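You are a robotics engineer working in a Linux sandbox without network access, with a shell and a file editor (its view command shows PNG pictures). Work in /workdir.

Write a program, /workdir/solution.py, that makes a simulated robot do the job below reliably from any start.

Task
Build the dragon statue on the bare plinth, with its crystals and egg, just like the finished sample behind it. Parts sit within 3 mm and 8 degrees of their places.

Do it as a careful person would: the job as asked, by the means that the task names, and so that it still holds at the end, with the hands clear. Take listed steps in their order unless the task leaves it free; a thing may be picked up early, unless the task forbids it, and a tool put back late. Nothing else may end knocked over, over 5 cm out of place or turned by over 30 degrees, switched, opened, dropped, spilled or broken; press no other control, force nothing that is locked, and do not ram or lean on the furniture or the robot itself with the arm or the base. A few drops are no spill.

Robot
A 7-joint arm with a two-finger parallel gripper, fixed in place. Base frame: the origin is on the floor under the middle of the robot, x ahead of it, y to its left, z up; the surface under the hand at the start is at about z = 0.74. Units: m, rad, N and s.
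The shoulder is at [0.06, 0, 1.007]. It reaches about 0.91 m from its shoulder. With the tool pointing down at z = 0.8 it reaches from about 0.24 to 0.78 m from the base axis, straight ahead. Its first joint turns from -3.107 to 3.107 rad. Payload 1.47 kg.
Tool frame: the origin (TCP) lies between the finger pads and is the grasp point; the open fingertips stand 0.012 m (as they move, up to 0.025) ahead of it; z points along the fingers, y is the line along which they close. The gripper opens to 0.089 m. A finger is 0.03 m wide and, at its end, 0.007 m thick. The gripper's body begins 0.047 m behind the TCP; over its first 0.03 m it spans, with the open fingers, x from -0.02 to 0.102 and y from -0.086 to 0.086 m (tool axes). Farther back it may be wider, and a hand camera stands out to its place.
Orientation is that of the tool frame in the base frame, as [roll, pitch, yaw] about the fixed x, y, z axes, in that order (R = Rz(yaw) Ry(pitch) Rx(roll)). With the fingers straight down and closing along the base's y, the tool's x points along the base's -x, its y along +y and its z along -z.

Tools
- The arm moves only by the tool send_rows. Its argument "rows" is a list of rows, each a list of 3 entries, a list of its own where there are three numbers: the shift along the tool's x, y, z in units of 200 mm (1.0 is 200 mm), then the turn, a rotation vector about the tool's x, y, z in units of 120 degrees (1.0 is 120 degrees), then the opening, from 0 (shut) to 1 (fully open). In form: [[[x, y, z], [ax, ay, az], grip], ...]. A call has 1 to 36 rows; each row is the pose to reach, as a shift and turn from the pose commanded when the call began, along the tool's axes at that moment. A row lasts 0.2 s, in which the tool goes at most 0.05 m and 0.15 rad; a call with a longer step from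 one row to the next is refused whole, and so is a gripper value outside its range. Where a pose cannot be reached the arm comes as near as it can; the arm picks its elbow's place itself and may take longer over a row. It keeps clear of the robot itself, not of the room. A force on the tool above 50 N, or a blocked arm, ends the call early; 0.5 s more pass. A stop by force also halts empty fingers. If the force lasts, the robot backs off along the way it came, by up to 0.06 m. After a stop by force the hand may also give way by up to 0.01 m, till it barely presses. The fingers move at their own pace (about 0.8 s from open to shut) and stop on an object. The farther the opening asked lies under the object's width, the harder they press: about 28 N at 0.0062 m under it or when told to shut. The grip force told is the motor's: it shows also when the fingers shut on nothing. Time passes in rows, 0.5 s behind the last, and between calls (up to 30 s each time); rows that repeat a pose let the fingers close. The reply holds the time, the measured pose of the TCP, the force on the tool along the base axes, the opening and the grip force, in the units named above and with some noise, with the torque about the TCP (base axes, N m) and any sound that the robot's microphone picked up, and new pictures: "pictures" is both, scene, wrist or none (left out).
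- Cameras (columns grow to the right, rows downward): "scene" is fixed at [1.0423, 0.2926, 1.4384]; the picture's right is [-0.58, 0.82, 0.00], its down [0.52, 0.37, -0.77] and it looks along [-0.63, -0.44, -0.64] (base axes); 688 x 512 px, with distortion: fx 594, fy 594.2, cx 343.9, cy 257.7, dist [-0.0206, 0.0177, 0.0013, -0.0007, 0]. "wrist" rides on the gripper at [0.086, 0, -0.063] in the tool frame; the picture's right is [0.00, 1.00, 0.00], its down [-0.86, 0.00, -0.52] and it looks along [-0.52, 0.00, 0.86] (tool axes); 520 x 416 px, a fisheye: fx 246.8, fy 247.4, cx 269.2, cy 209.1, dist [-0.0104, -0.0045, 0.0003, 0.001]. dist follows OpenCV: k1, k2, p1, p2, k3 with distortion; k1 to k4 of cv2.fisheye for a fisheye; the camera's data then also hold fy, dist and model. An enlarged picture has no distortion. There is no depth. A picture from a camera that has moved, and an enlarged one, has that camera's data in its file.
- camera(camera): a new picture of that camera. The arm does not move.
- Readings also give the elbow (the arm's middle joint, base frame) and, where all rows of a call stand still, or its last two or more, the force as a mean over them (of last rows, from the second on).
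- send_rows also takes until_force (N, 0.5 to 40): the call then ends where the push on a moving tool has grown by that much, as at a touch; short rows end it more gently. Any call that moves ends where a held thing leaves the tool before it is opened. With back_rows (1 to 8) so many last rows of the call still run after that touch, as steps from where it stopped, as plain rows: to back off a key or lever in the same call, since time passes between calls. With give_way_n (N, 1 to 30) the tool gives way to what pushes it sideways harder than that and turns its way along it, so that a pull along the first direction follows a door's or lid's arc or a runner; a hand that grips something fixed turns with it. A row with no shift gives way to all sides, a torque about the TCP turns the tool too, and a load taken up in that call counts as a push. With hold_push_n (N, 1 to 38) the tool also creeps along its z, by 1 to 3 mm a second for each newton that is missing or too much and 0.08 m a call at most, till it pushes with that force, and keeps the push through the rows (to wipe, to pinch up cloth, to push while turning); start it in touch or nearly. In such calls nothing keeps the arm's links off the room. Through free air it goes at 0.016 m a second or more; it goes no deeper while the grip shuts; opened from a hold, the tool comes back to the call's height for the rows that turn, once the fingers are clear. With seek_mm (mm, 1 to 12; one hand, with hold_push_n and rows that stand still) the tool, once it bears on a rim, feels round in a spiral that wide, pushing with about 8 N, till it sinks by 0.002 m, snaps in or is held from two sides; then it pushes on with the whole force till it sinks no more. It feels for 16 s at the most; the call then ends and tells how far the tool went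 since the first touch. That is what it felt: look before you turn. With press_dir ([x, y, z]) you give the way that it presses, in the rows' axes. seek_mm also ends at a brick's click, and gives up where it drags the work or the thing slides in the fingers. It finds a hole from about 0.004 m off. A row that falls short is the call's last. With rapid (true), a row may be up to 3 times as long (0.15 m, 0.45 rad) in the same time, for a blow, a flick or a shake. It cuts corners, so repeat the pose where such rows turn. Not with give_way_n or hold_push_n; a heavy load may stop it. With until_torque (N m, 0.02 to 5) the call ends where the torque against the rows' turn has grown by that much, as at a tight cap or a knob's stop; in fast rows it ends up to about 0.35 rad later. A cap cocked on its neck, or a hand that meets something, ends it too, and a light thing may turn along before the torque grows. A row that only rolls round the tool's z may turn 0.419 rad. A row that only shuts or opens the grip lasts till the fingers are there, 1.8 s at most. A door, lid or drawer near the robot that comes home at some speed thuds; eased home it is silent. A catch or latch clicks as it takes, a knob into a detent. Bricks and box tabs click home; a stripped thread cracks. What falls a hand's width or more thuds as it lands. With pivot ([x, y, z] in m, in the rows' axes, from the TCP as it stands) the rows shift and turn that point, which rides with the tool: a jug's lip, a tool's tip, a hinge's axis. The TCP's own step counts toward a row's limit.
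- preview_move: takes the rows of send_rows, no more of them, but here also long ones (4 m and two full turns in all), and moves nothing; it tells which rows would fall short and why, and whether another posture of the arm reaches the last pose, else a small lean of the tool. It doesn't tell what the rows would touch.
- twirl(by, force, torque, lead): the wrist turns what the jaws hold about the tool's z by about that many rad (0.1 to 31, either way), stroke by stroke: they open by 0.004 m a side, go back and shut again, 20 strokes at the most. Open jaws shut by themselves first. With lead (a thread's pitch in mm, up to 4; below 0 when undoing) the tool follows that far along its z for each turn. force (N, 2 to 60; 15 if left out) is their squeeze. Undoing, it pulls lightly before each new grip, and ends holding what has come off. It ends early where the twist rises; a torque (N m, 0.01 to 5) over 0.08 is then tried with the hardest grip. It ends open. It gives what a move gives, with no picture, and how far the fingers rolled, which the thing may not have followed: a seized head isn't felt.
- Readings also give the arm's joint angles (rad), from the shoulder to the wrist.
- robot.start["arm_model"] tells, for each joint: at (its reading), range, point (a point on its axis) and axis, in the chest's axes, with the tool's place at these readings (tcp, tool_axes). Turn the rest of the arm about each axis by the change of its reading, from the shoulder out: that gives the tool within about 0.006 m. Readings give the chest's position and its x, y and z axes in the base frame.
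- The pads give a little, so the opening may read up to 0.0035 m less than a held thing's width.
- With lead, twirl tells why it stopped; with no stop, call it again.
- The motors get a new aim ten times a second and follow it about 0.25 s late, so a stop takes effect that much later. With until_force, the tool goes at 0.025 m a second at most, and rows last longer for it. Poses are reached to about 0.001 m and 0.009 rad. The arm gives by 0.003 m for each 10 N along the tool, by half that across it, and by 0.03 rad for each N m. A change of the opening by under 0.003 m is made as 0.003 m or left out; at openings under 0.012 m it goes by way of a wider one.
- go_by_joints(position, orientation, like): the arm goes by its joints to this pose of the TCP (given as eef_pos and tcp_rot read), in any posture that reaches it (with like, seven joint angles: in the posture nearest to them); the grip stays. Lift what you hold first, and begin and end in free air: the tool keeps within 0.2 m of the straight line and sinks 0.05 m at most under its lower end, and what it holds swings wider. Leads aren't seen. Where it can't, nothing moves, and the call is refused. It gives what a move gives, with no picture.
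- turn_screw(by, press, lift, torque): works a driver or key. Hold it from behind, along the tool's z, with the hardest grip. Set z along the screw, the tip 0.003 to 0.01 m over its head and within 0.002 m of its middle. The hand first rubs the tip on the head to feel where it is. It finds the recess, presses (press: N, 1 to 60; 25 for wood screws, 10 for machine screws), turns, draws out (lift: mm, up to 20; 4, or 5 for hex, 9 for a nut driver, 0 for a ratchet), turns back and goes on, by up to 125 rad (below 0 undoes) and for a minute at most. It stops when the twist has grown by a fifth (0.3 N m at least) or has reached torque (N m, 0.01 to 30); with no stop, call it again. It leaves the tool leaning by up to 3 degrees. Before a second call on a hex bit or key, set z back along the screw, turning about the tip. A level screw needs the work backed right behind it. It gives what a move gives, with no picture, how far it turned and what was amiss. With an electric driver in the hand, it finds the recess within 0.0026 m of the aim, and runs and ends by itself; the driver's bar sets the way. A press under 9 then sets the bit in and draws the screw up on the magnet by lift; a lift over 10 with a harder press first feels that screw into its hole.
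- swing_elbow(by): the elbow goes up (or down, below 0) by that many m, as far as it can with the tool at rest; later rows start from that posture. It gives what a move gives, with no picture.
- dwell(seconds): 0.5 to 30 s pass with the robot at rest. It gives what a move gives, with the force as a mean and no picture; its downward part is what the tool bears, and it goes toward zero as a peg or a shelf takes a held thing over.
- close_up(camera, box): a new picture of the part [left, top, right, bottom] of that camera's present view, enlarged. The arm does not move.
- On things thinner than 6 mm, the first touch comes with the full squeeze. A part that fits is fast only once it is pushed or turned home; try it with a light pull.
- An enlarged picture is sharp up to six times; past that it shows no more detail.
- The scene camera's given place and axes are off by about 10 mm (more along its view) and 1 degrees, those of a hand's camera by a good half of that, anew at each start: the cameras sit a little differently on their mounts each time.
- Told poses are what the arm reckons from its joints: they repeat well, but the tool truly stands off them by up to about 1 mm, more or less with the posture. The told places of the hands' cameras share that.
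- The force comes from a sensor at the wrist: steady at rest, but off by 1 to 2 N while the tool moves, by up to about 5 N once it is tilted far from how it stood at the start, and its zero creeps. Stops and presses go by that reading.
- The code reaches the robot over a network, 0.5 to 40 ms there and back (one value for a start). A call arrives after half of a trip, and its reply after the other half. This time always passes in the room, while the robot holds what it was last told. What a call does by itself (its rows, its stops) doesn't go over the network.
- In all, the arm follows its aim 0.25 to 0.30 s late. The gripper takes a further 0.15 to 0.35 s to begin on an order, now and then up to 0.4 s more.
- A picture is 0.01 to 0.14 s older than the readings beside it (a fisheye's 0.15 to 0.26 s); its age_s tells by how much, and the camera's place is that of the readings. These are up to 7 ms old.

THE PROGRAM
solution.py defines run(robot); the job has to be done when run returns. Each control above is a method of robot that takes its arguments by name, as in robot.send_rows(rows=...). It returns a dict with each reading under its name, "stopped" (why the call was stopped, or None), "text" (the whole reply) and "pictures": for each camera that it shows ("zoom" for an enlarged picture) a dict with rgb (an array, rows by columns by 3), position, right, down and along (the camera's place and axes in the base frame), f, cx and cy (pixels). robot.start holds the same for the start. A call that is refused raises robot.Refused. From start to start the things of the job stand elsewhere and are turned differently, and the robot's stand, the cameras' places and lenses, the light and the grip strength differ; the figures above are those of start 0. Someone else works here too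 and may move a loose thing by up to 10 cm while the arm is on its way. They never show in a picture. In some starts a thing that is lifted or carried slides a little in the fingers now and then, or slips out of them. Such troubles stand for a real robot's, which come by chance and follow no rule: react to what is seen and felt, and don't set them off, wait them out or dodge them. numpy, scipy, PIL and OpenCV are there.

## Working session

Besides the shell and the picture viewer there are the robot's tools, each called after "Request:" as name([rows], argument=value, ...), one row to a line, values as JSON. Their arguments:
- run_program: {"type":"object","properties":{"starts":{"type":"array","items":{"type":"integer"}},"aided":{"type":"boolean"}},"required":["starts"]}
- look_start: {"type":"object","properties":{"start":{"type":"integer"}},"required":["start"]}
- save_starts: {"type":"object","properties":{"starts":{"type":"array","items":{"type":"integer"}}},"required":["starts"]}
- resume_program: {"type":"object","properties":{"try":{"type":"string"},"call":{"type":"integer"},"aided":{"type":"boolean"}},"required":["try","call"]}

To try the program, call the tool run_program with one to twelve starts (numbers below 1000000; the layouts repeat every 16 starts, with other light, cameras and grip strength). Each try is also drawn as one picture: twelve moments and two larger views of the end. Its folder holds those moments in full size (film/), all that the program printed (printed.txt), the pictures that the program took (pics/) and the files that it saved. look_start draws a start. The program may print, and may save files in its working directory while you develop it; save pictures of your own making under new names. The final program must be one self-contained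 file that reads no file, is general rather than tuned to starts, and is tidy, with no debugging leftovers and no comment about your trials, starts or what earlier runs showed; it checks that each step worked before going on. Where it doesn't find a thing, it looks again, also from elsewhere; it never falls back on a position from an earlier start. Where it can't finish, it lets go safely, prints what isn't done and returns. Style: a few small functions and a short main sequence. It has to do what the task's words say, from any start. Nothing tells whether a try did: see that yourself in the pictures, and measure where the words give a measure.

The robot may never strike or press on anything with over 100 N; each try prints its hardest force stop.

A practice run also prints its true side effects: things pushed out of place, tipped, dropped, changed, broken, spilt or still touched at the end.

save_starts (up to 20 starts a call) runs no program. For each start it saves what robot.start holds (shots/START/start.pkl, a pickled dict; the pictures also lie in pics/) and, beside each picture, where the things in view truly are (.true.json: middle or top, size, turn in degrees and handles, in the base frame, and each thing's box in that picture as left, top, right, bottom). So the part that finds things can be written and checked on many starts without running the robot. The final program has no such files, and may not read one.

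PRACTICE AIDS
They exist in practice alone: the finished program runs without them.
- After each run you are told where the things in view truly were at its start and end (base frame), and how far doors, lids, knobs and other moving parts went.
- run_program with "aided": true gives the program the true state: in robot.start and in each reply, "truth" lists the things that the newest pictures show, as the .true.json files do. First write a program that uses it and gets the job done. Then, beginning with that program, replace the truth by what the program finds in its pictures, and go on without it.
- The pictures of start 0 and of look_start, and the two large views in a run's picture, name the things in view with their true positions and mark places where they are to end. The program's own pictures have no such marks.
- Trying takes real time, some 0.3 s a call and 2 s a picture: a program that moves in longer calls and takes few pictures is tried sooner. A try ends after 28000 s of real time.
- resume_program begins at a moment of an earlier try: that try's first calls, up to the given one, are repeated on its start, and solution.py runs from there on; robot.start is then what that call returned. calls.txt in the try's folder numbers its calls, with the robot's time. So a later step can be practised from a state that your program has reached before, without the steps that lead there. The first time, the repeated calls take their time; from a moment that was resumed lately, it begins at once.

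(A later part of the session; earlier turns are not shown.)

```bash
cd /workdir && cat src/a_geom.py src/b_kit.py src/bb_scene.py
```

```text
"""Builds the dragon statue: finds the plinth and the parts with the hand camera, then plugs in one part after another."""
from dataclasses import dataclass, replace
from functools import cache, cached_property

import cv2
import numpy as np
from scipy import ndimage
from scipy.optimize import least_squares, linear_sum_assignment
from scipy.spatial import ConvexHull, cKDTree
from scipy.spatial.transform import Rotation

MM = 0.001
DEG = np.pi / 180
UP = np.array([0.0, 0.0, 1.0])
inv, norm = np.linalg.inv, np.linalg.norm


class Trouble(Exception):
    """A step that cannot be done."""


# ---------------------------------------------------------------- poses (4 x 4 matrices)

def pose(at=(0, 0, 0), turn=(0, 0, 0)):
    T = np.zeros((*np.broadcast(at, turn).shape[:-1], 4, 4))
    T[..., :3, :3], T[..., :3, 3], T[..., 3, 3] = Rotation.from_rotvec(turn).as_matrix(), at, 1
    return T


def upright(at, yaw):
    return pose(at, yaw * UP)


def shifted(T, by):
    return pose(by) @ T


def at_height(T, z):
    return shifted(T, (z - T[2, 3]) * UP)


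def apply(T, points):
    return np.asarray(points) @ T[:3, :3].T + T[:3, 3]


def turn_of(T):
    return Rotation.from_matrix(T[:3, :3]).as_rotvec()


def apart(A, B):
    """The distance and the angle between two poses."""
    return norm(A[:3, 3] - B[:3, 3]), norm(turn_of(inv(A) @ B))


def halfway(A, B):
    return A @ pose((inv(A) @ B)[:3, 3] / 2, turn_of(inv(A) @ B) / 2)


def tilt_of(T):
    return np.arccos(np.clip(T[..., 2, 2], -1, 1))


def heading(T):
    return np.arctan2(T[1, 0], T[0, 0])


def wrap(angle):
    return (angle + np.pi) % (2 * np.pi) - np.pi


def unit(v):
    return v / np.maximum(norm(v, axis=-1, keepdims=True), 1e-12)


# ---------------------------------------------------------------- the kit (mm; x to the dragon's front, origin at the peg's root)

PLINTH_TOP = (206, 132)
PLINTH_SIZE = (214, 140, 28)
STAND_SIZE = (44, 44, 18)
BOARD_SIZE, BOARD_MIDDLE = (680, 320, 16), (0, 20)
WING_SWEEP, WING_SPAN = 148 * DEG, [(4.8, 0, 68), (69, 0, 42)]
GLOBE = np.array([[np.cos(a) * np.cos(b), np.sin(a) * np.cos(b), np.sin(b)]
                  for a in np.arange(0, 360, 15) * DEG for b in np.arange(-90, 91, 15) * DEG]).round(6)


def hull(*nodes, roundness=1):
    """One convex piece around nodes (x, y, z, radius or three radii); roundness 0 makes the nodes boxes."""
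    return [np.vstack([[x, y, z] + np.sign(GLOBE) * abs(GLOBE) ** roundness * r for x, y, z, r in nodes]) * MM]


def loft(*nodes, roundness=1):
    return [hull(*ends, roundness=roundness)[0] for ends in zip(nodes, nodes[1:])]


def lathe(*rings, roundness=1):
    return hull(*[(0, 0, z, (r, r, 0)) for z, r in rings], roundness=roundness)


def paired(pieces):
    return pieces + [piece * [1, -1, 1] for piece in pieces]


def tail_shape():
    skin = lathe((0, 9.7), (5, 10.3)) + loft(
        (8.8, 0.3, 12.7, 10.0), (-7.0, 0.6, 12.5, 9.0), (-16.1, 5.0, 13.1, 8.6), (-24.1, 11.8, 16.3, 7.4),
        (-26.9, 20.6, 22.0, 6.4), (-26.3, 31.3, 31.2, 5.2), (-17.9, 39.5, 44.5, 3.5))
    return skin + hull((-22.5, 44.2, 47.9, 0), (-20.5, 35.7, 49.8, 0), (-12.9, 33.9, 45.8, 0), (-12.4, 45.4, 42.4, 0), (-7.2, 45.1, 61.8, 0)), []


def body_shape():
    trunk = loft((-12.4, 0, 3, (24.3, 22.2, 0)), (-11.1, 0, 15, (33.2, 24.9, 0)), (-7.5, 0, 30, (29.7, 24.9, 0)), (-0.8, 0, 40, (29.3, 22.9, 0)),
                 (2.5, 0, 50, (28.3, 21.8, 0)), (6.0, 0, 62, (32.4, 24.4, 0)), (6.8, 0, 74, (28.8, 21.9, 0)), roundness=0.8)
    legs = (loft((24.2, 17.1, 44.1, 7.0), (31.8, 19.2, 26.0, 5.4), (37.3, 17.3, 9.2, 5.0))
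            + loft((-21.8, 22.0, 22.6, 8.2), (-5.7, 23.8, 20.8, 8.0), (-13.8, 26.5, 5.9, 4.5), (5.7, 26.8, 5.6, 4.4)))
    belly = loft((20, 0, 10, (3, 11, 2)), (28, 0, 40, (3, 11, 2)), (35, 0, 60, (3, 11, 2)), (34, 0, 72, (3, 11, 2)), roundness=0.3)
    spines = loft((-45, 0, 14, (4, 2, 2)), (-30, 0, 50, (4, 2, 2)), (-23, 0, 72, (4, 2, 2)))
    claws = hull((44, 17, 3, (5, 5, 3))) + hull((14, 26, 4, (6, 5, 3)))
    return trunk + paired(legs), belly + spines + paired(claws)


def neck_shape():
    skin = loft(*[(x, 0, z, (13.0 - z / 50 * 3.0, 11.6 - z / 50 * 2.4, 0)) for x, z in [(0.8, 0), (-0.1, 12), (2.0, 25), (6.1, 38), (8.8, 50)]], roundness=0.8)
    plates = loft((11, 0, 5, (2, 7, 2)), (11, 0, 22, (2, 7, 2)), (16, 0, 45, (2, 7, 2)), roundness=0.3)
    return skin, plates + loft((-14, 0, 7, (4, 2, 2)), (-13, 0, 22, (4, 2, 2)), (-5, 0, 46, (4, 2, 2)))


def head_shape():
    skull = hull((-11.0, 0, 14.7, (0, 7.5, 7.3)), (-4, 0, 16.1, (0, 9.5, 9.7)), (4, 0, 14.4, (0, 12.2, 13.2)), (12, 0, 16.5, (0, 9.7, 9.1)),
                 (31.9, 0, 13.3, (0, 4.2, 4.4)))
    horns = loft((-3, 8, 19, 3.5), (-11, 13, 27, 3), (-17, 15, 36, 2), (-21, 14, 44, 1))
    return skull + lathe((0, 9.1), (6, 9.6)) + hull((7.7, 0, 5.9, 5.0), (23.8, 0, -0.4, 2.7)), paired(horns + hull((9, 10, 19, 3)))


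def wing_shape(side):
    elbow = (10.6, 0, 71.8)
    tips = [(86.8, 0, 99.4), (92.7, 0, 60.6), (69.0, 0, 29.3), (33.8, 0, 14.8)]
    rim = [tips[0], (78.2, 0, 86.0), (81.6, 0, 70.9), tips[1], (76.5, 0, 54.5), (67.6, 0, 42.2), tips[2], (50.3, 0, 31.4), (38.8, 0, 25.0), tips[3], (3, 0, 14.8)]
    arm = lathe((0, 6.7), (7.1, 7.0)) + loft((0, 0, 7, 5.5), (-0.0, 0, 30, 5.8), (3.8, 0, 52, 5.2), (11.5, 0, 70.9, 4.8))
    ribs = [hull((*elbow, 3.9), (*tip, 2.1))[0] for tip in tips]
    web = [hull(*[(*corner, (0, 2.4, 0)) for corner in (elbow, *edge)])[0] for edge in zip(rim, rim[1:])]
    claw = hull((11, 0, 75, 2), (10, 0, 84, 0.5))
    return [[apply(upright((0, 0, 0), side * WING_SWEEP), piece) for piece in group] for group in (arm + ribs + web, claw)]


def egg_shape():
    return lathe((0, 7.4), (4, 10.8), (9, 12.3), (15, 12.5), (21, 11.3), (26, 9.7), (31, 6.2), (33.2, 2.3)), []


def crystal_shape(height):
    return lathe((0, 8.1), (height - 15.9, 9.6), (height, 0), roundness=0), []


@dataclass
class Part:
    """A part: where it plugs in, its peg, where the pads hold it, and its shape (skin in its own colour, and trim)."""
    name: str
    colour: str
    parent: str
    socket: tuple
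    peg_width: float
    peg_length: float
    grip: tuple
    shape: tuple
    grip_yaw: float = 0
    symmetry: int = 1

    def __post_init__(self):
        half = self.peg_width / 2
        peg = lathe((0, half), (2.5 - self.peg_length, half), (-self.peg_length, half - 1.5), roundness=0)
        self.skin, self.trim, self.peg = ([piece[ConvexHull(piece).vertices] for piece in group] for group in (*self.shape, peg))
        self.pieces = self.skin + self.trim + self.peg
        self.corners = np.vstack(self.pieces)
        self.middle = (self.corners.min(0) + self.corners.max(0)) / 2
        self.radius = norm(self.corners - self.middle, axis=1).max()
        self.inside, self.surface = sample_solid(self.pieces)
        self.centre_of_mass, self.flesh = self.inside.mean(0), sample_solid(self.skin)[0]


def lattice(low, high, pitch):
    return np.stack(np.meshgrid(*[np.arange(a, b + 1e-9, step) for a, b, step in np.broadcast(low, high, pitch)], indexing="ij"), axis=-1)


def sample_solid(pieces, pitch=2.5 * MM):
    """Points inside a union of convex pieces, and points on its surface."""
    corners = np.vstack(pieces)
    grid = lattice(corners.min(0) - pitch / 2, corners.max(0) + pitch, pitch).reshape(-1, 3)
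    height, normal = np.ones(len(grid)), np.zeros_like(grid)
    for piece in pieces:
        faces = ConvexHull(piece).equations
        near = np.flatnonzero(((grid > piece.min(0) - pitch) & (grid < piece.max(0) + pitch)).all(1))
        above = grid[near] @ faces[:, :3].T + faces[:, 3]
        closer = above.max(1) < height[near]
        height[near[closer]], normal[near[closer]] = above.max(1)[closer], faces[above.argmax(1)[closer], :3]
    return grid[height < 0], (grid - height[:, None] * normal)[abs(height) < pitch / 2]


KIT = {part.name: part for part in [
    Part("tail", "red", "plinth", (-66, -10, 0), 10, 14.5, (11, 0, 21.5), tail_shape(), -3 * DEG),
    Part("egg", "gold", "plinth", (12, 46, 0), 8, 12, (0, 0, 22), egg_shape(), symmetry=4),
    Part("short crystal", "green", "plinth", (78, 38, 0), 8, 12, (0, 0, 23), crystal_shape(40), symmetry=4),
    Part("tall crystal", "blue", "plinth", (78, -38, 0), 8, 12, (0, 0, 32), crystal_shape(62), symmetry=4),
    Part("body", "red", "plinth", (0, -10, 0), 16, 15, (6, 0, 60), body_shape()),
    Part("neck", "red", "body", (21, 0, 74), 10, 13, (4, 0, 32), neck_shape()),
    Part("right wing", "red", "body", (-5, -12, 74), 8, 13, (-11, -7, 54), wing_shape(-1), -WING_SWEEP),
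    Part("left wing", "red", "body", (-5, 12, 74), 8, 13, (-11, 7, 54), wing_shape(1), WING_SWEEP),
    Part("head", "red", "neck", (8, 0, 50), 8, 12, (9, 0, 22.5), head_shape())]}


# ---------------------------------------------------------------- the hand and what is in its way

SHOULDER = np.array([0.06, 0.0, 1.007])
REACH, WRIST_BEHIND, WRIST_ASIDE = 0.637, 0.247, 0.076
MAX_OPENING, MAX_ROLL, MAX_LEAN = 0.089, 2.7, 56 * DEG
CELL, MAP = 3 * MM, 400


def hand(at, yaw, tilt=0.0):
    """A pose of the tool, pointing down but for a tilt about the line along which it closes."""
    return upright(at, yaw) @ pose(turn=(0, -tilt, 0)) @ pose(turn=(np.pi, 0, 0))


def lean_of(T):
    """The turn that takes straight down to the tool's direction."""
    return unit(np.cross(-UP, T[:3, 2])) * np.arccos(np.clip(-T[2, 2], -1, 1))


def yaw_of(T):
    """The tool's heading with its lean taken out."""
    x, y = (T[..., k, 0] * (1 - T[..., 2, 2]) + T[..., k, 2] * T[..., 2, 0] for k in (0, 1))
    return np.arctan2(y, x)


def bearing(T):
    return np.arctan2(T[..., 1, 3], T[..., 0, 3] - SHOULDER[0])


def roll_of(T):
    """About the angle of the arm's last joint."""
    return wrap(bearing(T) - yaw_of(T))


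def wrist_of(T):
    along = T[..., :3, 2]
    behind = T[..., :3, 3] - WRIST_BEHIND * along
    return behind + WRIST_ASIDE * unit(np.cross(np.cross(along, SHOULDER - behind), along))


def spare_reach(T):
    return REACH - norm(wrist_of(T) - SHOULDER, axis=-1)


def within_reach(T):
    """The pose, leaned outward if the arm is too short for it."""
    T, outward = T.copy(), pose(turn=0.005 * np.array([np.sin(bearing(T)), -np.cos(bearing(T)), 0]))
    for _ in range(200):
        if spare_reach(T) >= 0:
            break
        T[:3, :3] = outward[:3, :3] @ T[:3, :3]
    return T


def fingertip(opening):
    """How far the fingertips stand ahead of the TCP: they swing on links, and so draw back as they open."""
    return np.sqrt((55 * MM) ** 2 - (opening / 2 - 8.6 * MM) ** 2) - 30 * MM


def gripper_boxes(opening):
    """The hand as boxes (lower and upper corner) in the tool frame; those on the side of +y come first."""
    w, tip = opening / 2 / MM, fingertip(opening) / MM
    half = np.array([[-15, w, tip - 10, 15, w + 9, tip], [-15, w, -15, 15, w + 16, tip - 10], [-16, w, -22, 16, w + 20, -15],
                     [-18, w, -32, 18, w + 28, -22], [-19, 12, -62, 19, min(w + 54, 88), -32], [-20, 0, -75, 20, 54, -47],
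                     [-40, 0, -200, 40, 54, -65], [66, -24, -100, 104, 24, -47], [20, 0, -120, 70, 24, -65],
                     [-66, 0, -135, 0, 26, -80]]).reshape(-1, 2, 3) * MM
    return np.vstack([half, np.sort(half * [1, -1, 1], axis=1)])


def box_corners(boxes):
    return boxes[:, np.array(list(np.ndindex(2, 2, 2))), [0, 1, 2]].reshape(-1, 3)


@cache
def hand_points(opening):
    """Points about 12 mm apart on the outside of the hand."""
    boxes = gripper_boxes(opening)
    points = np.vstack([lattice(low, high, (high - low) / np.ceil((high - low) / 0.012)).reshape(-1, 3) for low, high in boxes])
    inside = (points > boxes[:, :1] + [MM, -MM, -MM]) & (points < boxes[:, 1:] - MM)
    return points[~inside.all(2).any(0)].astype(np.float32)


def box_gap(points, boxes):
    """The least distance between points and boxes, below 0 inside, up to 3 cm."""
    points, (low, high) = points.T.copy(), boxes.transpose(1, 0, 2)[..., None]
    points = points.compress(((points > low.min(0) - 0.03) & (points < high.max(0) + 0.03)).all(0), axis=1)
    gaps = np.maximum(low - points, points - high)
    return (norm(np.maximum(gaps, 0), axis=1) + np.minimum(gaps.max(1), 0)).min(initial=0.03)


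def hand_clearance(T, opening, points):
    local = apply(inv(T), points)
    local[:, 1] = abs(local[:, 1])
    return box_gap(local, gripper_boxes(opening)[:10])


def block_under(T, size):
    return T, np.array([[[-0.5, -0.5, -1], [0.5, 0.5, 0]]]) * size * MM


def block_top(T, box):
    return apply(T, lattice(box[0, 0] * [1, 1, 0], box[0, 1], 2 * MM)[:, :, 0])


def block_rim(T, box):
    top = block_top(T, box)
    return np.vstack([top[0], top[-1], top[:, 0], top[:, -1]])


@dataclass(frozen=True)
class Scene:
    """The floor's height, the parts' poses by name, the blocks as (pose, box) by name, and points on other things."""
    floor: float
    poses: dict
    blocks: dict
    clutter: np.ndarray

    @property
    def plinth(self):
        return self.blocks["plinth"][0]

    @property
    def stand_top(self):
        return self.floor + (BOARD_SIZE[2] + STAND_SIZE[2]) * MM

    def home(self, part):
        """The pose in which the part belongs."""
        return (self.plinth if part.parent == "plinth" else self.home(KIT[part.parent])) @ pose(np.array(part.socket) * MM)

    def seated(self, part):
        """Whether the part sits in its place, as far as it was seen."""
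        if part.name not in self.poses:
            return False
        off = inv(self.home(part)) @ self.poses[part.name]
        angle = tilt_of(off) if part.symmetry == 4 else norm(turn_of(off))
        return -5 * MM < off[2, 3] < 2.5 * MM and norm(off[:2, 3]) < 4.5 * MM and angle < 10 * DEG

    def without(self, name):
        return replace(self, poses={other: T for other, T in self.poses.items() if other != name})

    def with_part(self, name, T):
        return replace(self, poses={**self.poses, name: T})

    def with_block(self, name, T, size=STAND_SIZE):
        return replace(self, blocks={**self.blocks, name: block_under(T, size)})

    def with_clutter(self, *clouds):
        return replace(self, clutter=np.vstack([self.clutter, *clouds]))

    @cached_property
    def things(self):
        return np.vstack([self.clutter, *(apply(T, KIT[name].surface) for name, T in self.poses.items())])

    @cached_property
    def points(self):
        return np.vstack([self.things, *(block_rim(*block) for block in self.blocks.values())])

    @cached_property
    def tree(self):
        return cKDTree(self.points)

    @cached_property
    def relief(self):
        """How high things stand, as a map with its middle at the base and cells of CELL."""
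        tops = np.vstack([self.things, *(block_top(*block).reshape(-1, 3) for block in self.blocks.values())])
        heights = np.full((2 * MAP, 2 * MAP), self.floor, np.float32)
        np.maximum.at(heights, tuple(np.clip(tops[:, 1::-1] / CELL + MAP, 0, 2 * MAP - 1).round().astype(int).T), tops[:, 2])
        return heights

    def headroom(self, poses, points, spread=0):
        """For each of many poses, how high each of the points stands over the relief, widened by so many cells."""
        x, y, z = ((poses[:, k, :3] @ points.T + poses[:, k, 3:]).astype(np.float32) for k in range(3))
        return z - cv2.remap(cv2.dilate(self.relief, np.ones((2 * spread + 1,) * 2)), x / CELL + MAP, y / CELL + MAP, cv2.INTER_NEAREST)

    def open_to(self, tools, openings):
        """Roughly, for many poses at once, whether the hand can come down to them."""
        clear, steps = np.zeros(len(tools), bool), np.round(openings / (4 * MM))
        for step in np.unique(steps):
            clear[steps == step] = self.headroom(tools[steps == step].astype(np.float32), hand_points(step * 4 * MM), 1).min(1) > 0
        return clear

    def ground_gap(self, points):
        """How near the points come to the floor and to the blocks, up to 3 cm."""
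        return min([points[:, 2].min() - self.floor, *(box_gap(apply(inv(T), points), box) for T, box in self.blocks.values())])

    def gap(self, points):
        return min(self.ground_gap(points), self.tree.query(points, distance_upper_bound=0.03)[0].min())

    def clearance(self, T, opening, load=None):
        """How near the hand and the wrist come to anything, and the points that the hand carries, up to 3 cm."""
        return min(self.ground_gap(apply(T, box_corners(gripper_boxes(opening)))), hand_clearance(T, opening, self.points),
                   self.tree.query(wrist_of(T))[0] - 0.06, np.inf if load is None else self.gap(apply(T, load)))
```

```bash
cd /workdir && cat src/c_pic.py src/d_plinth.py src/e_fit.py
```

```text
# ---------------------------------------------------------------- pictures

DARK = 0.4


class Picture:
    """A picture with the state of the hand; `mount` corrects the camera's told place and `gains` its colour cast."""

    def __init__(self, data, tcp, opening, mount, gains=1):
        self.lens, self.tcp, self.opening, self.mount = data, tcp, opening, mount
        self.rgb = cv2.GaussianBlur((data["rgb"] * gains).astype(np.float32), (0, 0), 0.8)
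        axes = np.column_stack([data["right"], data["down"], data["along"]])
        self.told = pose(data["position"], Rotation.from_matrix(axes).as_rotvec())

    @property
    def camera(self):
        return self.told @ self.mount

    @property
    def eye(self):
        return self.camera[:3, 3]

    def project(self, points):
        return pixels(self.lens, apply(inv(self.camera), points)).astype(np.float32)

    def sample(self, points):
        """The colours at a 2-D array of points; NaN outside the picture."""
        return cv2.remap(self.rgb, self.project(points), None, cv2.INTER_LINEAR, borderValue=(np.nan,) * 3)


def pixels(lens, q):
    """Where points given in the camera's axes show in its picture."""
    if lens.get("model") == "fisheye":
        off = np.maximum(norm(q[..., :2], axis=-1, keepdims=True), 1e-9)
        angle = np.arctan2(off, q[..., 2:])
        flat = q[..., :2] / off * angle * np.polyval([*lens["dist"][::-1], 1], angle ** 2)
    else:
        flat = q[..., :2] / np.maximum(q[..., 2:], 5 * MM)
    return flat * [lens["f"], lens.get("fy", lens["f"])] + [lens["cx"], lens["cy"]]


def tint(rgb, colour):
    """How much the pixels have this colour: about 0 for grey, 0.5 for the colour in full."""
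    r, g, b = np.moveaxis(rgb, -1, 0)
    rg, rb, gb = ((more - less) / (more + less + 12) for more, less in ((r, g), (r, b), (g, b)))
    return np.minimum(*{"red": (rg, rb + 0.1), "green": (-rg, gb + 0.25), "blue": (-rb, 0.25 - rg), "gold": (gb, 0.7 - rg)}[colour])


def find_edges(picture, points, across, reach, colour=None):
    """Seeks an edge from each point along `across`: where the colour or the dark ends, or else the sharpest change.

    Returns the points found and which of them are clear."""
    steps = np.linspace(-reach, reach, 33)
    lines = points[:, None] + steps[:, None] * across[:, None]
    along = unit(np.cross(across, points - picture.eye))[:, None]
    rgb = sum(picture.sample(lines + side * MM * along) for side in (-0.5, 0, 0.5)) / 3
    blur = max(1.5, 0.3 * MM / (steps[1] - steps[0]))

    def slope(values):
        return np.nan_to_num(ndimage.gaussian_filter1d(values, blur, axis=1, order=1, mode="nearest")) * blur * 2.5

    if colour:
        rise = DARK * np.maximum(slope(np.log(rgb.max(2) + 25)), 0) - slope(tint(rgb, colour))
    else:
        rise = norm(slope(rgb), axis=2) / (np.nan_to_num(rgb).mean((1, 2))[:, None] + 20)
    best = np.clip((rise * (1 - 0.4 * (steps / reach) ** 2)).argmax(1), 1, len(steps) - 2)
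    before, peak, after = (rise[np.arange(len(best)), best + k] for k in (-1, 0, 1))
    fine = np.clip(0.5 * (before - after) / np.minimum(before - 2 * peak + after, -1e-9), -1, 1)
    return points + (steps[best] + fine * (steps[1] - steps[0]))[:, None] * across, peak > 0.07


def soften(miss, scale):
    """Residuals for least squares in which outliers weigh little."""
    return np.sign(miss) * np.sqrt(np.log1p((miss / scale) ** 2))


# ---------------------------------------------------------------- the plinth

def square_edges(x, y, length, width, count):
    """Points on the sides of a level rectangle (mm), and their tangents."""
    tangents = np.repeat([[0, 1, 0], [-1, 0, 0], [0, -1, 0], [1, 0, 0]], count, axis=0)
    along = np.tile(np.linspace(-0.3, 0.3, count), 4)[:, None]
    return ((np.cross(tangents, UP) / 2 + tangents * along) * [length, width, 0] + [x, y, 0]) * MM, tangents


def plinth_sockets(filled=()):
    return [(*part.socket[:2], part.peg_width + 0.3) for part in KIT.values() if part.parent == "plinth" and part.name not in filled]


def match_plinth(picture, centre, span, yaws, pitch):
    """The best match of the bare plinth's top within `span` of `centre`: its score and its pose."""
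    def grid(half):
        ticks = np.arange(-round(half / pitch), round(half / pitch) + 1) * pitch
        return np.stack([*np.meshgrid(ticks, ticks), np.zeros((len(ticks),) * 2)], axis=-1)

    def detail(image):
        return image - 0.8 * cv2.GaussianBlur(image, (0, 0), 10 * MM / pitch)

    view = detail(np.log(np.nan_to_num(picture.sample(grid(span + 0.14) + centre).mean(2), nan=60) + 20))
    best = (-1, None)
    for yaw in yaws:
        flat = apply(upright((0, 0, 0), -yaw), grid(0.14))[..., :2] / MM
        top = (abs(flat) < np.array(PLINTH_TOP) / 2).all(2).astype(np.float32)
        for x, y, size in plinth_sockets():
            top[(abs(flat - [x, y]) < size / 2).all(2)] = -0.5
        _, score, _, at = cv2.minMaxLoc(cv2.matchTemplate(view, detail(top), cv2.TM_CCOEFF_NORMED))
        if score > best[0]:
            best = (score, upright(centre + [at[0] * pitch - span, at[1] * pitch - span, 0], yaw))
    return best


def calibrate(pictures, guess, filled=()):
    """Fits the plinth's pose to its edges, and the camera's mount too while it is bare; also tells the share of edges that agree."""
    edges = [square_edges(0, 0, *PLINTH_TOP, 9)] + [square_edges(x, y, size, size, 3) for x, y, size in plinth_sockets(filled)]
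    points, tangents = (np.vstack(group) for group in zip(*edges))
    yaws = heading(guess) + np.arange(-4, 4.1, 1) * DEG
    seen, known = [match_plinth(picture, guess[:3, 3], 0.03, yaws, 1 * MM)[1] for picture in pictures], pictures[0].mount

    def unpack(x):
        return guess @ upright(x[:3], x[3]), known if filled else known @ pose(x[4:7], x[7:])

    def trace(picture, T, reach):
        placed = apply(T, points)
        found, clear = find_edges(picture, placed, unit(np.cross(tangents @ T[:3, :3].T, placed - picture.eye)), reach)
        return apply(inv(picture.camera), found), clear

    def errors(x):
        plinth, mount = unpack(x)
        cameras = [inv(plinth) @ picture.told @ mount for picture in pictures]
        return np.array([(unit(np.cross(tangents, ray @ C[:3, :3].T)) * (C[:3, 3] - points)).sum(1) for C, ray in zip(cameras, rays)])

    x = np.zeros(10)
    for reach in (4 * MM, 2 * MM, 1.2 * MM):
        rays, clear = map(np.array, zip(*[trace(picture, T, reach) for picture, T in zip(pictures, seen)]))
        for scale in (10 * MM, reach / 5):
            x = least_squares(lambda x: soften(errors(x)[clear], scale), x, x_scale=0.01).x
        plinth, mount = unpack(x)
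        seen = [plinth] * len(pictures)
        for picture in pictures:
            picture.mount = mount
    return plinth, mount, (clear & (abs(errors(x)) < 0.6 * MM)).mean()


def colour_gains(pictures, plinth):
    """The gains that make the plinth's top grey."""
    top = apply(plinth, lattice((-0.09, -0.05, 0), (0.09, 0.05, 0), 0.01)[:, :, 0])
    grey = np.nanmedian([picture.sample(top) for picture in pictures], axis=(0, 1, 2))
    return grey.mean() / grey


# ---------------------------------------------------------------- fitting a part's outline to pictures

def hidden(picture, points, scene):
    """Which points show against the hand or lie behind a block."""
    behind = np.zeros(len(points), bool)
    for (T, boxes), depth in [((picture.tcp, gripper_boxes(picture.opening)), np.inf), *((block, 1) for block in scene.blocks.values())]:
        eye = apply(inv(T), picture.eye)
        hits = (boxes[:, :, None] - eye) / (apply(inv(T), points) - eye + 1e-12)
        enter, leave = hits.min(1).max(2), hits.max(1).min(2)
        behind |= ((0 < enter) & (enter < np.minimum(leave, depth))).any(0)
    return behind


class Sketch:
    """A small flat view from an eye toward a point, in which parts are drawn."""

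    def __init__(self, eye, centre, radius, size):
        self.camera = pose(eye, Rotation.align_vectors([unit(centre - eye)], [UP])[0].as_rotvec())
        self.lens = {"f": size / 2 * norm(centre - eye) / radius, "cx": size / 2, "cy": size / 2}
        self.mask = np.zeros((size, size), np.uint8)

    def flat(self, points):
        return pixels(self.lens, apply(inv(self.camera), points)).astype(np.float32)

    def draw(self, points, value=1):
        """Fills the convex hull of the points, and returns its corners in turn."""
        u = self.flat(points)
        ring = cv2.convexHull(u, returnPoints=False)[:, 0]
        cv2.fillConvexPoly(self.mask, (u[ring] * 8).astype(np.int32), value, shift=3)
        return ring

    def draw_parts(self, poses, value=1):
        for name, T in poses.items():
            part = KIT[name]
            u = self.flat(apply(T, part.corners[::7]))
            if (u.max(0) > 0).all() and (u.min(0) < len(self.mask)).all():
                for piece in part.pieces:
                    self.draw(apply(T, piece), value)

    def covered(self, points):
        u = np.clip(self.flat(points).round().astype(int), 0, len(self.mask) - 1)
        return self.mask[u[:, 1], u[:, 0]] > 0

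    def trace(self, pieces, T):
        """Draws the pieces, and returns points all round each of them and the outward directions there."""
        points, tangents, eye = [], [], self.camera[:3, 3]
        for piece in pieces:
            piece = apply(T, piece)
            ring = piece[self.draw(piece)]
            sides = np.roll(ring, -1, axis=0) - ring
            lengths = norm(np.cross(sides, unit(ring - eye)), axis=1)
            ticks = np.arange(0, lengths.sum(), 1.5 * MM)
            k = np.searchsorted(lengths.cumsum(), ticks, side="right")
            points.append(ring[k] + sides[k] * (1 - (lengths.cumsum()[k] - ticks) / lengths[k])[:, None])
            tangents.append(sides[k])
        return np.vstack(points), unit(np.cross(np.vstack(tangents), np.vstack(points) - eye))


def contours(part, T, picture, scene, margin):
    """The visible edges of the skin, the peg and the sockets, as (points, directions across, colour within)."""
    sketch = Sketch(picture.eye, apply(T, part.middle), 1.5 * part.radius + margin, 600)
    sketch.draw_parts(scene.poses)
    for piece in part.trim:
        sketch.draw(apply(T, piece))
    for pieces, colour in ((part.skin, part.colour), (part.peg, None)):
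        points, across = sketch.trace(pieces, T)
        keep = np.isfinite(picture.sample(points[None])[0, :, 0])
        for out in (0.8 * MM, margin):
            keep &= ~sketch.covered(points + out * across)
        for out in (-1 * MM, margin):
            keep &= ~hidden(picture, points + out * across, scene)
        yield points[keep], across[keep], colour
    yield *socket_rims(part, T, picture, scene), None


def socket_rims(part, T, picture, scene):
    """Points on the visible rims of the part's sockets, and the directions across them."""
    points, tangents = np.zeros((2, 0, 3))
    for child in KIT.values():
        if child.parent == part.name and unit(apply(inv(T), picture.eye) - np.array(child.socket) * MM)[2] > 0.3:
            rim, along = square_edges(*child.socket[:2], *[child.peg_width + 0.3] * 2, 4)
            points, tangents = np.vstack([points, apply(T, rim + child.socket[2] * MM * UP)]), np.vstack([tangents, along @ T[:3, :3].T])
    if not len(points):
        return points, tangents
    sketch = Sketch(picture.eye, apply(T, part.middle), 1.5 * part.radius, 200)
    sketch.draw_parts({name: P for name, P in scene.poses.items() if name != part.parent})
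    keep = ~sketch.covered(points) & ~hidden(picture, points, scene) & np.isfinite(picture.sample(points[None])[0, :, 0])
    return points[keep], unit(np.cross(tangents, points - picture.eye))[keep]


@dataclass
class Fit:
    """A pose, and how many points of the outline agree with the pictures and how many don't."""
    pose: np.ndarray
    hits: int = 0
    misses: int = 0

    @property
    def share(self):
        return self.hits / (self.hits + self.misses + 10)

    @property
    def score(self):
        return self.hits - self.misses / 2


def fit(part, guess, pictures, scene, slack=(30, 30, 30, 30, 30, 30), frame=None, reaches=(8, 5, 3, 2, 1.5), held=False):
    """Refines a part's pose. It is likely to be off by `slack` (mm and degrees), along and about the axes of `frame`.

    A held part's pose is in the tool's frame; a small shift between the camera and the arm is then fitted with it."""
    frame = pose(apply(guess, part.middle)) if frame is None else frame
    scale = np.r_[slack, [2 * held] * 3] * np.repeat([MM, DEG, MM], 3)

    def placed(x):
        return frame @ pose(*np.split(x * scale, 3)[:2]) @ inv(frame) @ guess

    def errors(x):
        return ((apply(placed(x), local) - found) * across).sum(1) + drift @ (x * scale)[6:]

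    x = np.zeros(9)
    for reach in np.array(reaches) * MM:
        edges = []
        for picture in pictures:
            base = picture.tcp if held else np.eye(4)
            T = shifted(base @ placed(x), (x * scale)[6:])
            for points, normals, colour in contours(part, T, picture, scene, min(reach, 3 * MM)):
                if len(points):
                    seen, clear = find_edges(picture, points, normals, reach, colour)
                    edges.append((apply(inv(T), points), apply(inv(base), seen), normals @ base[:3, :3], normals, clear))
        if not edges:
            return Fit(guess)
        local, found, across, drift, clear = map(np.concatenate, zip(*edges))
        x = least_squares(lambda x: np.r_[soften(errors(x)[clear], reach / 3), 3 * soften(x, 1)], x, max_nfev=12).x
    good = clear & (abs(errors(x)) < 0.9 * MM)
    return Fit(placed(x), good.sum(), (~good).sum())


def best_fit(part, guesses, pictures, scene, **options):
    return max((fit(part, T, pictures, scene, **options) for T in guesses), key=lambda result: result.score)


def wide_fit(part, guesses, pictures, scene, held=False, **options):
    """The best fit from very many guesses. Only those are tried that put the part most on its own colour."""
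    points = part.flesh[np.random.default_rng(0).choice(len(part.flesh), 150)]
    clouds = points @ guesses[:, :3, :3].transpose(0, 2, 1) + guesses[:, None, :3, 3]
    cover = sum((tint(picture.sample(apply(picture.tcp, clouds) if held else clouds), part.colour) > TINTS[part.colour]).mean(1) for picture in pictures)
    rough = []
    while len(rough) < 24 and cover.max() > 0:
        rough.append(fit(part, guesses[cover.argmax()], pictures, scene, reaches=(7, 4), held=held, **options))
        cover[norm(clouds - clouds[cover.argmax()], axis=2).mean(1) < 7 * MM] = 0
    rough.sort(key=lambda result: -result.score)
    return best_fit(part, [result.pose for result in rough[:5]] or guesses[:1], pictures, scene, reaches=(5, 3, 2, 1.5), held=held, **options)
```

```bash
cd /workdir && cat src/f_arm.py src/g_find.py
```

```text
# ---------------------------------------------------------------- the arm

CAMERA_AT = np.array([0.086, 0, -0.063])
SHORT = "the arm fell short"


def glide(start, goal, step, turn_step):
    """Poses from start to goal, turning the way round that the last joint can take."""
    spin = bearing(goal) - bearing(start) - roll_of(goal) + roll_of(start)
    shift, lean = goal[:3, 3] - start[:3, 3], lean_of(goal) - lean_of(start)
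    count = int(np.ceil(max(norm(shift) / step, np.hypot(spin, norm(lean)) / turn_step, 1)))
    return [within_reach(pose(start[:3, 3] + k * shift, lean_of(start) + k * lean) @ hand((0, 0, 0), yaw_of(start) + k * spin))
            for k in np.arange(1, count + 1) / count]


class Arm:
    """Moves the robot by poses in the base frame; `aim` is the pose last commanded."""

    def __init__(self, robot):
        self.robot, self.width = robot, MAX_OPENING
        self.note(robot.start)
        self.aim = self.tcp
        self.hand_camera, self.room_camera = Camera(self, "wrist"), Camera(self, "scene")

    def note(self, reply):
        self.tcp = pose(reply["eef_pos"], Rotation.from_euler("xyz", reply["tcp_rot"]).as_rotvec())
        self.force, self.opening, self.joints = np.array(reply["ft_force"]), reply["opening"], reply["joint angles"]
        return reply["stopped"]

    def send(self, path, **options):
        steps = [inv(self.aim) @ T for T in path]
        rows = [[(T[:3, 3] / 0.2).tolist(), (turn_of(T) / (120 * DEG)).tolist(), self.width / MAX_OPENING] for T in steps]
        reply = self.robot.send_rows(rows=rows, **options)
        stop = self.note(reply) or (SHORT if "out of reach" in reply["text"] else None)
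        way, self.aim = unit(path[-1][:3, 3] - self.aim[:3, 3]), path[-1]
        if stop and "on the row's line" in stop:
            self.aim = shifted(self.aim, way * (way @ (self.tcp - self.aim)[:3, 3]))
        if stop and (apart(self.aim, self.tcp)[0] > 4 * MM or "on the row's line" not in stop):
            self.rest()
            self.aim = self.tcp
        return stop

    def follow(self, path, **options):
        """Goes through the poses; returns why it stopped on the way, if it did."""
        for k in range(0, len(path), 36):
            if stop := self.send(path[k:k + 36], **options):
                return stop
        return None

    def move(self, goal, step=0.035, **options):
        return self.follow(glide(self.aim, goal, step, 0.1), **options)

    def jump(self, goal):
        goal = within_reach(goal)
        like = [bearing(goal), 0.2, 0.0, 1.7, 0.0, 1.24, np.clip(roll_of(goal), -3, 3)]
        try:
            stop = self.note(self.robot.go_by_joints(position=goal[:3, 3].tolist(), like=np.array(like).tolist(),
                                                     orientation=Rotation.from_matrix(goal[:3, :3]).as_euler("xyz").tolist()))
        except self.robot.Refused:
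            return SHORT
        self.aim = self.tcp if stop else goal
        return stop

    def travel(self, goal, scene, load=None):
        """Goes up, across and down to the goal: low by rows where that works, else high by the joints."""
        ceiling = scene.points[:, 2].max() + 0.13 + (0 if load is None else norm(load, axis=1).max())
        twisted = abs(self.joints[2]) > 0.9 or abs(self.joints[6] - roll_of(self.aim)) > 1.2
        steep = max(norm(lean_of(self.aim)), norm(lean_of(goal))) > 32 * DEG and apart(self.aim, goal)[1] > 15 * DEG
        stop = SHORT if twisted or steep else self.follow(self.low_way(goal, scene, load, ceiling))
        return self.high_way(goal, ceiling) if stop == SHORT else stop

    def high_way(self, goal, ceiling):
        """Goes by the joints to above the goal, or else to an easy pose near there, and on by rows."""
        top = at_height(goal, max(ceiling, goal[2, 3]))
        stop = self.move(at_height(self.aim, max(ceiling, self.aim[2, 3])))
        stop = self.jump(top) if stop in (None, SHORT) else stop
        if stop == SHORT:
            self.jump(upright(SHOULDER * [1, 1, 0], bearing(goal)) @ hand((0.45, 0, top[2, 3]), -roll_of(goal)))
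            stop = self.move(top)
        return self.move(goal) if stop in (None, SHORT) else stop

    def low_way(self, goal, scene, load, ceiling):
        """The poses on the lowest way to the goal that clears the scene."""
        steps = (0.04, 0.12) if load is None else (0.03, 0.08)
        for level in np.r_[np.arange(min(self.aim[2, 3], goal[2, 3]), ceiling, 0.015), ceiling]:
            start, end = (at_height(T, max(level, T[2, 3])) for T in (self.aim, goal))
            across = glide(start, end, *steps)
            if all(scene.clearance(T, max(self.width, self.opening), load) > 0.018 for T in across[:-1]):
                break
        return glide(self.aim, start, *steps) + across + glide(end, goal, *steps)

    def trim(self, goal):
        """Takes out the little by which the tool has come to rest beside the goal."""
        self.rest()
        self.move(shifted(self.aim, (goal - self.tcp)[:3, 3]))
        self.rest()

    def grip(self, width):
        self.width = float(np.clip(width, 0, MAX_OPENING))
        self.send([self.aim])

    def rest(self):
        self.note(self.robot.dwell(seconds=0.5))


class Camera:
    """One of the two cameras; `mount` corrects its told place and `gains` its colour cast."""

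    def __init__(self, arm, name):
        self.arm, self.name, self.mount, self.gains = arm, name, np.eye(4), np.ones(3)
        self.first = Picture(arm.robot.start["pictures"][name], arm.tcp, arm.opening, self.mount)

    @property
    def place(self):
        return (self.arm.tcp @ inv(self.first.tcp) if self.name == "wrist" else np.eye(4)) @ self.first.told @ self.mount

    def photograph(self, centre=None, radius=None):
        """A picture with the arm at rest: the whole view, or enlarged round a ball."""
        self.arm.rest()
        box, lens, robot = None, self.first.lens, self.arm.robot
        if centre is not None:
            u = pixels(lens, apply(inv(self.place), centre) + radius * GLOBE)
            box = np.clip([u.min(0), u.max(0)], 0, lens["rgb"].shape[1::-1]).astype(int)
        if box is None or np.ptp(box, axis=0).min() < 30 or np.ptp(box, axis=0).max() > 330:
            data = robot.camera(camera=self.name)["pictures"][self.name]
        else:
            data = robot.close_up(camera=self.name, box=box.ravel().tolist())["pictures"]["zoom"]
        return Picture(data, self.arm.tcp, self.arm.opening, self.mount, self.gains)


def aimed(target, distance, yaw, tilt, pitch):
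    """The pose of the tool in which the hand camera sees the target `pitch` off the fingers' direction."""
    turned = hand((0, 0, 0), yaw, tilt)
    return shifted(turned, target - apply(turned, CAMERA_AT + distance * np.array([-np.sin(pitch), 0, np.cos(pitch)])))


def viewpoints(target, scene, distance, count, worth=lambda T: 1):
    """Poses of the tool from which the hand camera sees the target from well-spread directions."""
    options = []
    for yaw in np.arange(0, 360, 30) * DEG:
        for tilt, pitch in np.radians([(0, 25), (15, 15), (-12, 33), (-25, 33), (28, 10)]):
            for extra in (0, 0.04, 0.08):
                T = aimed(target, distance + extra, yaw, tilt, pitch)
                if spare_reach(T) > 0 and abs(roll_of(T)) < MAX_ROLL and scene.clearance(T, MAX_OPENING) > 0.025:
                    options.append((T, unit(target - apply(T, CAMERA_AT))))
                    break
    if len(options) < count:
        raise Trouble("there is no place to look from")
    poses, sights = map(np.array, zip(*options))
    values, spread, chosen = np.array([worth(T) for T in poses]), 1 + sights[:, 2] / 2, []
    for _ in range(count):
        chosen.append(np.argmax(values * spread))
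        spread = norm(sights[:, None] - sights[chosen], axis=2).min(1)
    return list(poses[chosen])


def tour(arm, scene, poses, centre=None, radius=None):
    """Takes a picture from each of the poses, the nearest first."""
    pictures, arm.width = [], MAX_OPENING
    while poses:
        T = poses.pop(np.argmin([abs(roll_of(T) - roll_of(arm.aim)) + 3 * apart(T, arm.aim)[0] for T in poses]))
        if not arm.travel(T, scene):
            pictures.append(arm.hand_camera.photograph(centre, radius))
    return pictures


# ---------------------------------------------------------------- finding the plinth and the parts

TABLE, STATUE_HEIGHT = 0.74, 0.21
SURE, CERTAIN = 0.55, 0.75
TINTS, UNSEEN = {"red": 0.32, "blue": 0.27, "green": 0.2, "gold": 0.3}, 255
SKY = Scene(TABLE + STATUE_HEIGHT, {}, {}, np.array([[0.5, 0, TABLE + STATUE_HEIGHT]]))


def seek_plinth(arm, centre, span, yaws, filled=()):
    """Looks for the plinth within `span` of a point and calibrates the hand camera on it; returns its pose, or None."""
    for picture in tour(arm, SKY, [aimed(centre, 0.4, np.arctan2(centre[1], centre[0]), 15 * DEG, 15 * DEG)]):
        _, guess = match_plinth(picture, centre, span, yaws, 3 * MM)
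        if len(pictures := tour(arm, SKY, viewpoints(guess[:3, 3], SKY, 0.3, 6), guess[:3, 3], 0.135)) < 3:
            break
        yaws = [yaw for yaw in yaws if abs(np.sin(yaw - heading(guess))) < 0.1]
        _, guess = max((match_plinth(view, guess[:3, 3], 0.03, yaws, 1.5 * MM) for view in pictures), key=lambda match: match[0])
        plinth, mount, share = calibrate(pictures, guess, filled)
        if share > SURE:
            camera = arm.hand_camera
            camera.mount, camera.gains = mount, camera.gains * colour_gains(pictures, plinth)
            return plinth
    return None


def find_plinth(arm):
    """Looks over the table till the bare plinth is found."""
    for x, y in [(0.58, -0.1), (0.56, 0.2), (0.5, -0.4), (0.42, 0.0)]:
        plinth = seek_plinth(arm, np.array([x, y, TABLE + (BOARD_SIZE[2] + PLINTH_SIZE[2]) * MM]), 0.24, np.arange(0, 360, 5) * DEG)
        if plinth is not None:
            return plinth
    raise Trouble("the bare plinth was not found")


def follow_plinth(arm, scene):
    """The scene with the plinth measured anew, in case it has moved, and with what sits on it."""
    filled = [name for name, part in KIT.items() if scene.seated(part)]
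    plinth = seek_plinth(arm, scene.plinth[:3, 3], 0.12, heading(scene.plinth) + np.arange(-45, 46, 5) * DEG, filled)
    if plinth is None:
        return scene
    moved = {name: plinth @ inv(scene.plinth) @ scene.poses[name] for name in filled}
    return replace(scene, poses={**scene.poses, **moved}).with_block("plinth", plinth, PLINTH_SIZE)


def colour_map(picture, scene):
    """For each pixel the number of its colour in TINTS, counted from 1; 0 for none, UNSEEN for what is known already."""
    labels = np.max([number * (tint(picture.rgb, colour) > TINTS[colour]) for number, colour in enumerate(TINTS, 1)], axis=0).astype(np.uint8)
    known = np.zeros_like(labels)
    u = picture.project(scene.things).round().astype(int)
    u = u[((u >= 0) & (u < known.shape[::-1])).all(1)]
    known[u[:, 1], u[:, 0]] = UNSEEN
    known[picture.rgb.max(2) < 4] = UNSEEN
    return np.maximum(cv2.dilate(labels, np.ones((2, 2))), cv2.dilate(known, np.ones((5, 5))))


def carve(pictures, scene, low, high, pitch):
    """The lumps of new things in a box of space, as (colour, points): places that show one colour from nearly all sides."""
    maps = [colour_map(picture, scene) for picture in pictures]
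    heights = np.arange(low[2], high[2], pitch)
    floor = lattice(low, [*high[:2], low[2]], pitch)[:, :, 0]
    volume = np.zeros((len(heights), *floor.shape[:2]), np.uint8)
    for layer, z in zip(volume, heights - low[2]):
        votes = np.array([cv2.remap(labels, picture.project(floor + z * UP), None, cv2.INTER_NEAREST, borderValue=UNSEEN)
                          for picture, labels in zip(pictures, maps)])
        hits = np.array([(votes == number).sum(0) for number in range(1, len(TINTS) + 1)])
        likely = hits.max(0) >= np.maximum(3, (votes == 0).sum(0))
        against = (votes[:, likely] == 0) & ~np.array([hidden(picture, floor[likely] + z * UP, scene) for picture in pictures])
        layer[likely] = (1 + hits[:, likely].argmax(0)) * (hits[:, likely].max(0) > 3 * against.sum(0))
    lumps = []
    for number, colour in enumerate(TINTS, 1):
        labels, count = ndimage.label(ndimage.binary_dilation(volume == number))
        lumps += [(colour, np.argwhere((labels == k) & (volume == number))[:, [1, 2, 0]] * pitch + low) for k in range(1, count + 1)]
    return [(colour, points) for colour, points in lumps if len(points) * pitch ** 3 > 1500 * MM ** 3]


def guesses(part, lump, turns):
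    """Poses that put the part on the lump, one for each turn, and how badly each covers it."""
    own, seen = part.inside - part.centre_of_mass, lump - lump.mean(0)
    own_few, seen_few = (points[np.random.default_rng(0).choice(len(points), 120)] for points in (own, seen))
    costs = cKDTree(seen).query(own_few @ turns.transpose(0, 2, 1))[0].mean(1) + cKDTree(own).query(seen_few @ turns)[0].mean(1)
    poses = np.tile(np.eye(4), (len(turns), 1, 1))
    poses[:, :3, :3], poses[:, :3, 3] = turns, lump.mean(0) - turns @ part.centre_of_mass
    return poses, costs


def quarter_turns(T, count=4):
    return [T @ upright((0, 0, 0), k * 90 * DEG) for k in range(count)]


def overview(arm, plinth):
    """Pictures of the whole board and of what stands behind it, and the box of space that they cover."""
    pictures = []
    for x, y, count in [(-0.22, 0.02, 5), (0.22, 0.02, 5), (0.12, -0.22, 2)]:
        pictures += tour(arm, SKY, viewpoints(apply(plinth, [x, y, 0]), SKY, 0.3, count))
    box = apply(plinth, [[-0.42, -0.38, -0.024], [0.42, 0.22, 0.18]])
    return pictures, box.min(0), box.max(0)


def survey(arm, plinth):
    """The scene with each part on its stand, square to the plinth; what stands off the board is clutter."""
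    board = plinth @ pose(np.array([*BOARD_MIDDLE, -PLINTH_SIZE[2]]) * MM)
    scene = Scene(board[2, 3] - BOARD_SIZE[2] * MM, {}, {}, np.zeros((0, 3)))
    scene = scene.with_block("board", board, BOARD_SIZE).with_block("plinth", plinth, PLINTH_SIZE)
    pictures, low, high = overview(arm, plinth)
    lumps, around = [], []
    for colour, lump in carve(pictures, scene, low, high, 4 * MM):
        on_board = (abs(apply(inv(board), lump.mean(0))[:2]) < np.array(BOARD_SIZE[:2]) / 2 * MM).all()
        (lumps if on_board else around).append((colour, lump))
    turns, parts = np.array(quarter_turns(plinth))[:, :3, :3], list(KIT.values())
    costs = np.array([[guesses(part, lump, turns)[1].min() + (colour != part.colour) for colour, lump in lumps] for part in parts])
    for i, k in zip(*linear_sum_assignment(costs)):
        if costs[i, k] < 1:
            ways = [at_height(T, scene.stand_top) for T in guesses(parts[i], lumps[k][1], turns[:4 // parts[i].symmetry])[0]]
            T = best_fit(parts[i], ways, pictures, scene, slack=(20, 20, 1, 0, 0, 0), reaches=(6, 4, 3)).pose
            scene = scene.with_part(parts[i].name, T).with_block(parts[i].name, T)
    return scene.with_clutter(*(lump[::3] for _, lump in around))


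def refine_plinth(arm, scene):
    """The scene with the bare plinth measured from near by, which also calibrates the hand camera better."""
    centre = scene.plinth[:3, 3]
    plinth, mount, share = calibrate(tour(arm, scene, viewpoints(centre, scene, 0.19, 8), centre, 0.125), scene.plinth)
    if share < SURE:
        return follow_plinth(arm, scene)
    arm.hand_camera.mount = mount
    return scene.with_block("plinth", plinth, PLINTH_SIZE)


def calibrate_room_camera(arm, scene):
    """Corrects the room camera's told place and its colours on the bare plinth."""
    camera, centre = arm.room_camera, scene.plinth[:3, 3]
    arm.travel(hand(centre + 0.1 * unit((centre - camera.place[:3, 3]) * [1, 1, 0]) + 0.3 * UP, 0), scene)
    for radius in (0.2, 0.135):
        picture = camera.photograph(centre, radius)
        seen, mount, share = calibrate([picture], match_plinth(picture, centre, 0.08, [heading(scene.plinth)], 1.5 * MM)[1])
        if share > SURE:
            camera.mount = inv(picture.told) @ scene.plinth @ inv(seen) @ picture.told @ mount
            camera.gains = camera.gains * colour_gains([picture], seen)


def in_view(points, eye, others):
    """The share of the points that show against no part."""
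    centre = points.mean(0)
    sketch = Sketch(eye, centre, norm(points - centre, axis=1).max(), 60)
    sketch.draw_parts(others.poses)
    return 1 - sketch.covered(points).mean()


def look_at(arm, others, points, count):
    """Close pictures of the thing that these points lie on."""
    scene, centre = others.with_clutter(points), (points.min(0) + points.max(0)) / 2
    radius = norm(points - centre, axis=1).max()
    poses = viewpoints(centre, scene, 0.15 + radius, count, lambda T: 0.1 + in_view(points[::5], apply(T, CAMERA_AT), others))
    return tour(arm, scene, poses, centre, radius + 0.012)


def locate(arm, others, part, guess):
    """Measures the part's pose; unless it was put in its place, each way that its peg can sit is tried."""
    pictures = look_at(arm, others, apply(guess, part.surface), 3)
    ways = 1 if others.with_part(part.name, guess).seated(part) else 4 // part.symmetry
    return best_fit(part, quarter_turns(guess, ways), pictures, others, slack=(20, 20, 20, 15, 15, 5))


def identify(arm, others, part, lump):
    """Measures the pose of a part that lies anyhow where the lump is."""
    pictures = look_at(arm, others, lump, 6)
    low, high = lump.min(0) - 0.015, lump.max(0) + 0.015
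    finer = [points for colour, points in carve(pictures, others, low, high, 2.5 * MM) if colour == part.colour]
    poses, costs = guesses(part, np.vstack(finer or [lump]), Rotation.random(4000, random_state=0).as_matrix())
    tried = []
    for T in poses[np.argsort(costs)]:
        if len(tried) < 30 and all(apart(T, other)[1] > 25 * DEG for other in tried):
            tried.append(T)
    tried += list(settle(others, part, np.array(tried[:15])))

    def worth(result):
        return result.score - 30 * max(-others.ground_gap(apply(result.pose, part.corners)) / MM - 2, 0)

    rough = sorted((fit(part, T, pictures, others, reaches=(10, 7, 4)) for T in tried), key=worth)
    return max((fit(part, result.pose, pictures, others, reaches=(6, 4, 3, 2, 1.5)) for result in rough[-8:]), key=worth)


def search(arm, others, part, near):
    """Looks for a lost part, first near a point and then all over the board."""
    for everywhere in (False, True):
        if everywhere:
            pictures, low, high = overview(arm, others.plinth)
        else:
            centre = np.r_[near[:2], others.plinth[2, 3]]
            pictures, low, high = tour(arm, SKY, viewpoints(centre, SKY, 0.26, 6)), centre - 0.17, centre + 0.17
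        lumps = [lump for colour, lump in carve(pictures, others, np.r_[low[:2], others.floor + 2 * MM], high, 4 * MM) if colour == part.colour]
        for lump in sorted(lumps, key=len, reverse=True)[:4]:
            if (result := identify(arm, others, part, lump)).share > SURE:
                return result.pose
    return None


def squared(scene, part, T):
    """The pose, set upright and square to the plinth if the part stands nearly so."""
    askew = wrap(4 * (heading(T) - heading(scene.plinth))) / 4
    if tilt_of(T) > 4 * DEG or abs(askew) > 8 * DEG:
        return T
    return upright(apply(T, part.centre_of_mass), heading(T) - askew) @ pose(-part.centre_of_mass)


def find(arm, scene, part):
    """The scene with the part's pose measured anew, or without the part if it is nowhere to be found."""
    others, last = scene.without(part.name), scene.poses.get(part.name)
    result = Fit(arm.tcp) if last is None else locate(arm, others, part, last)
    T = result.pose if result.share > SURE else search(arm, others, part, result.pose[:3, 3])
    if T is None:
        return others
    if tilt_of(T) < 4 * DEG and abs(T[2, 3] - scene.stand_top) < 2.5 * MM:
        others = others.with_block(part.name, at_height(squared(scene, part, T), scene.stand_top))
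    elif tilt_of(T) > 25 * DEG and (gap := others.ground_gap(apply(T, part.corners))) < 2 * MM:
        T = shifted(T, -gap * UP)
    return others.with_part(part.name, T)
```

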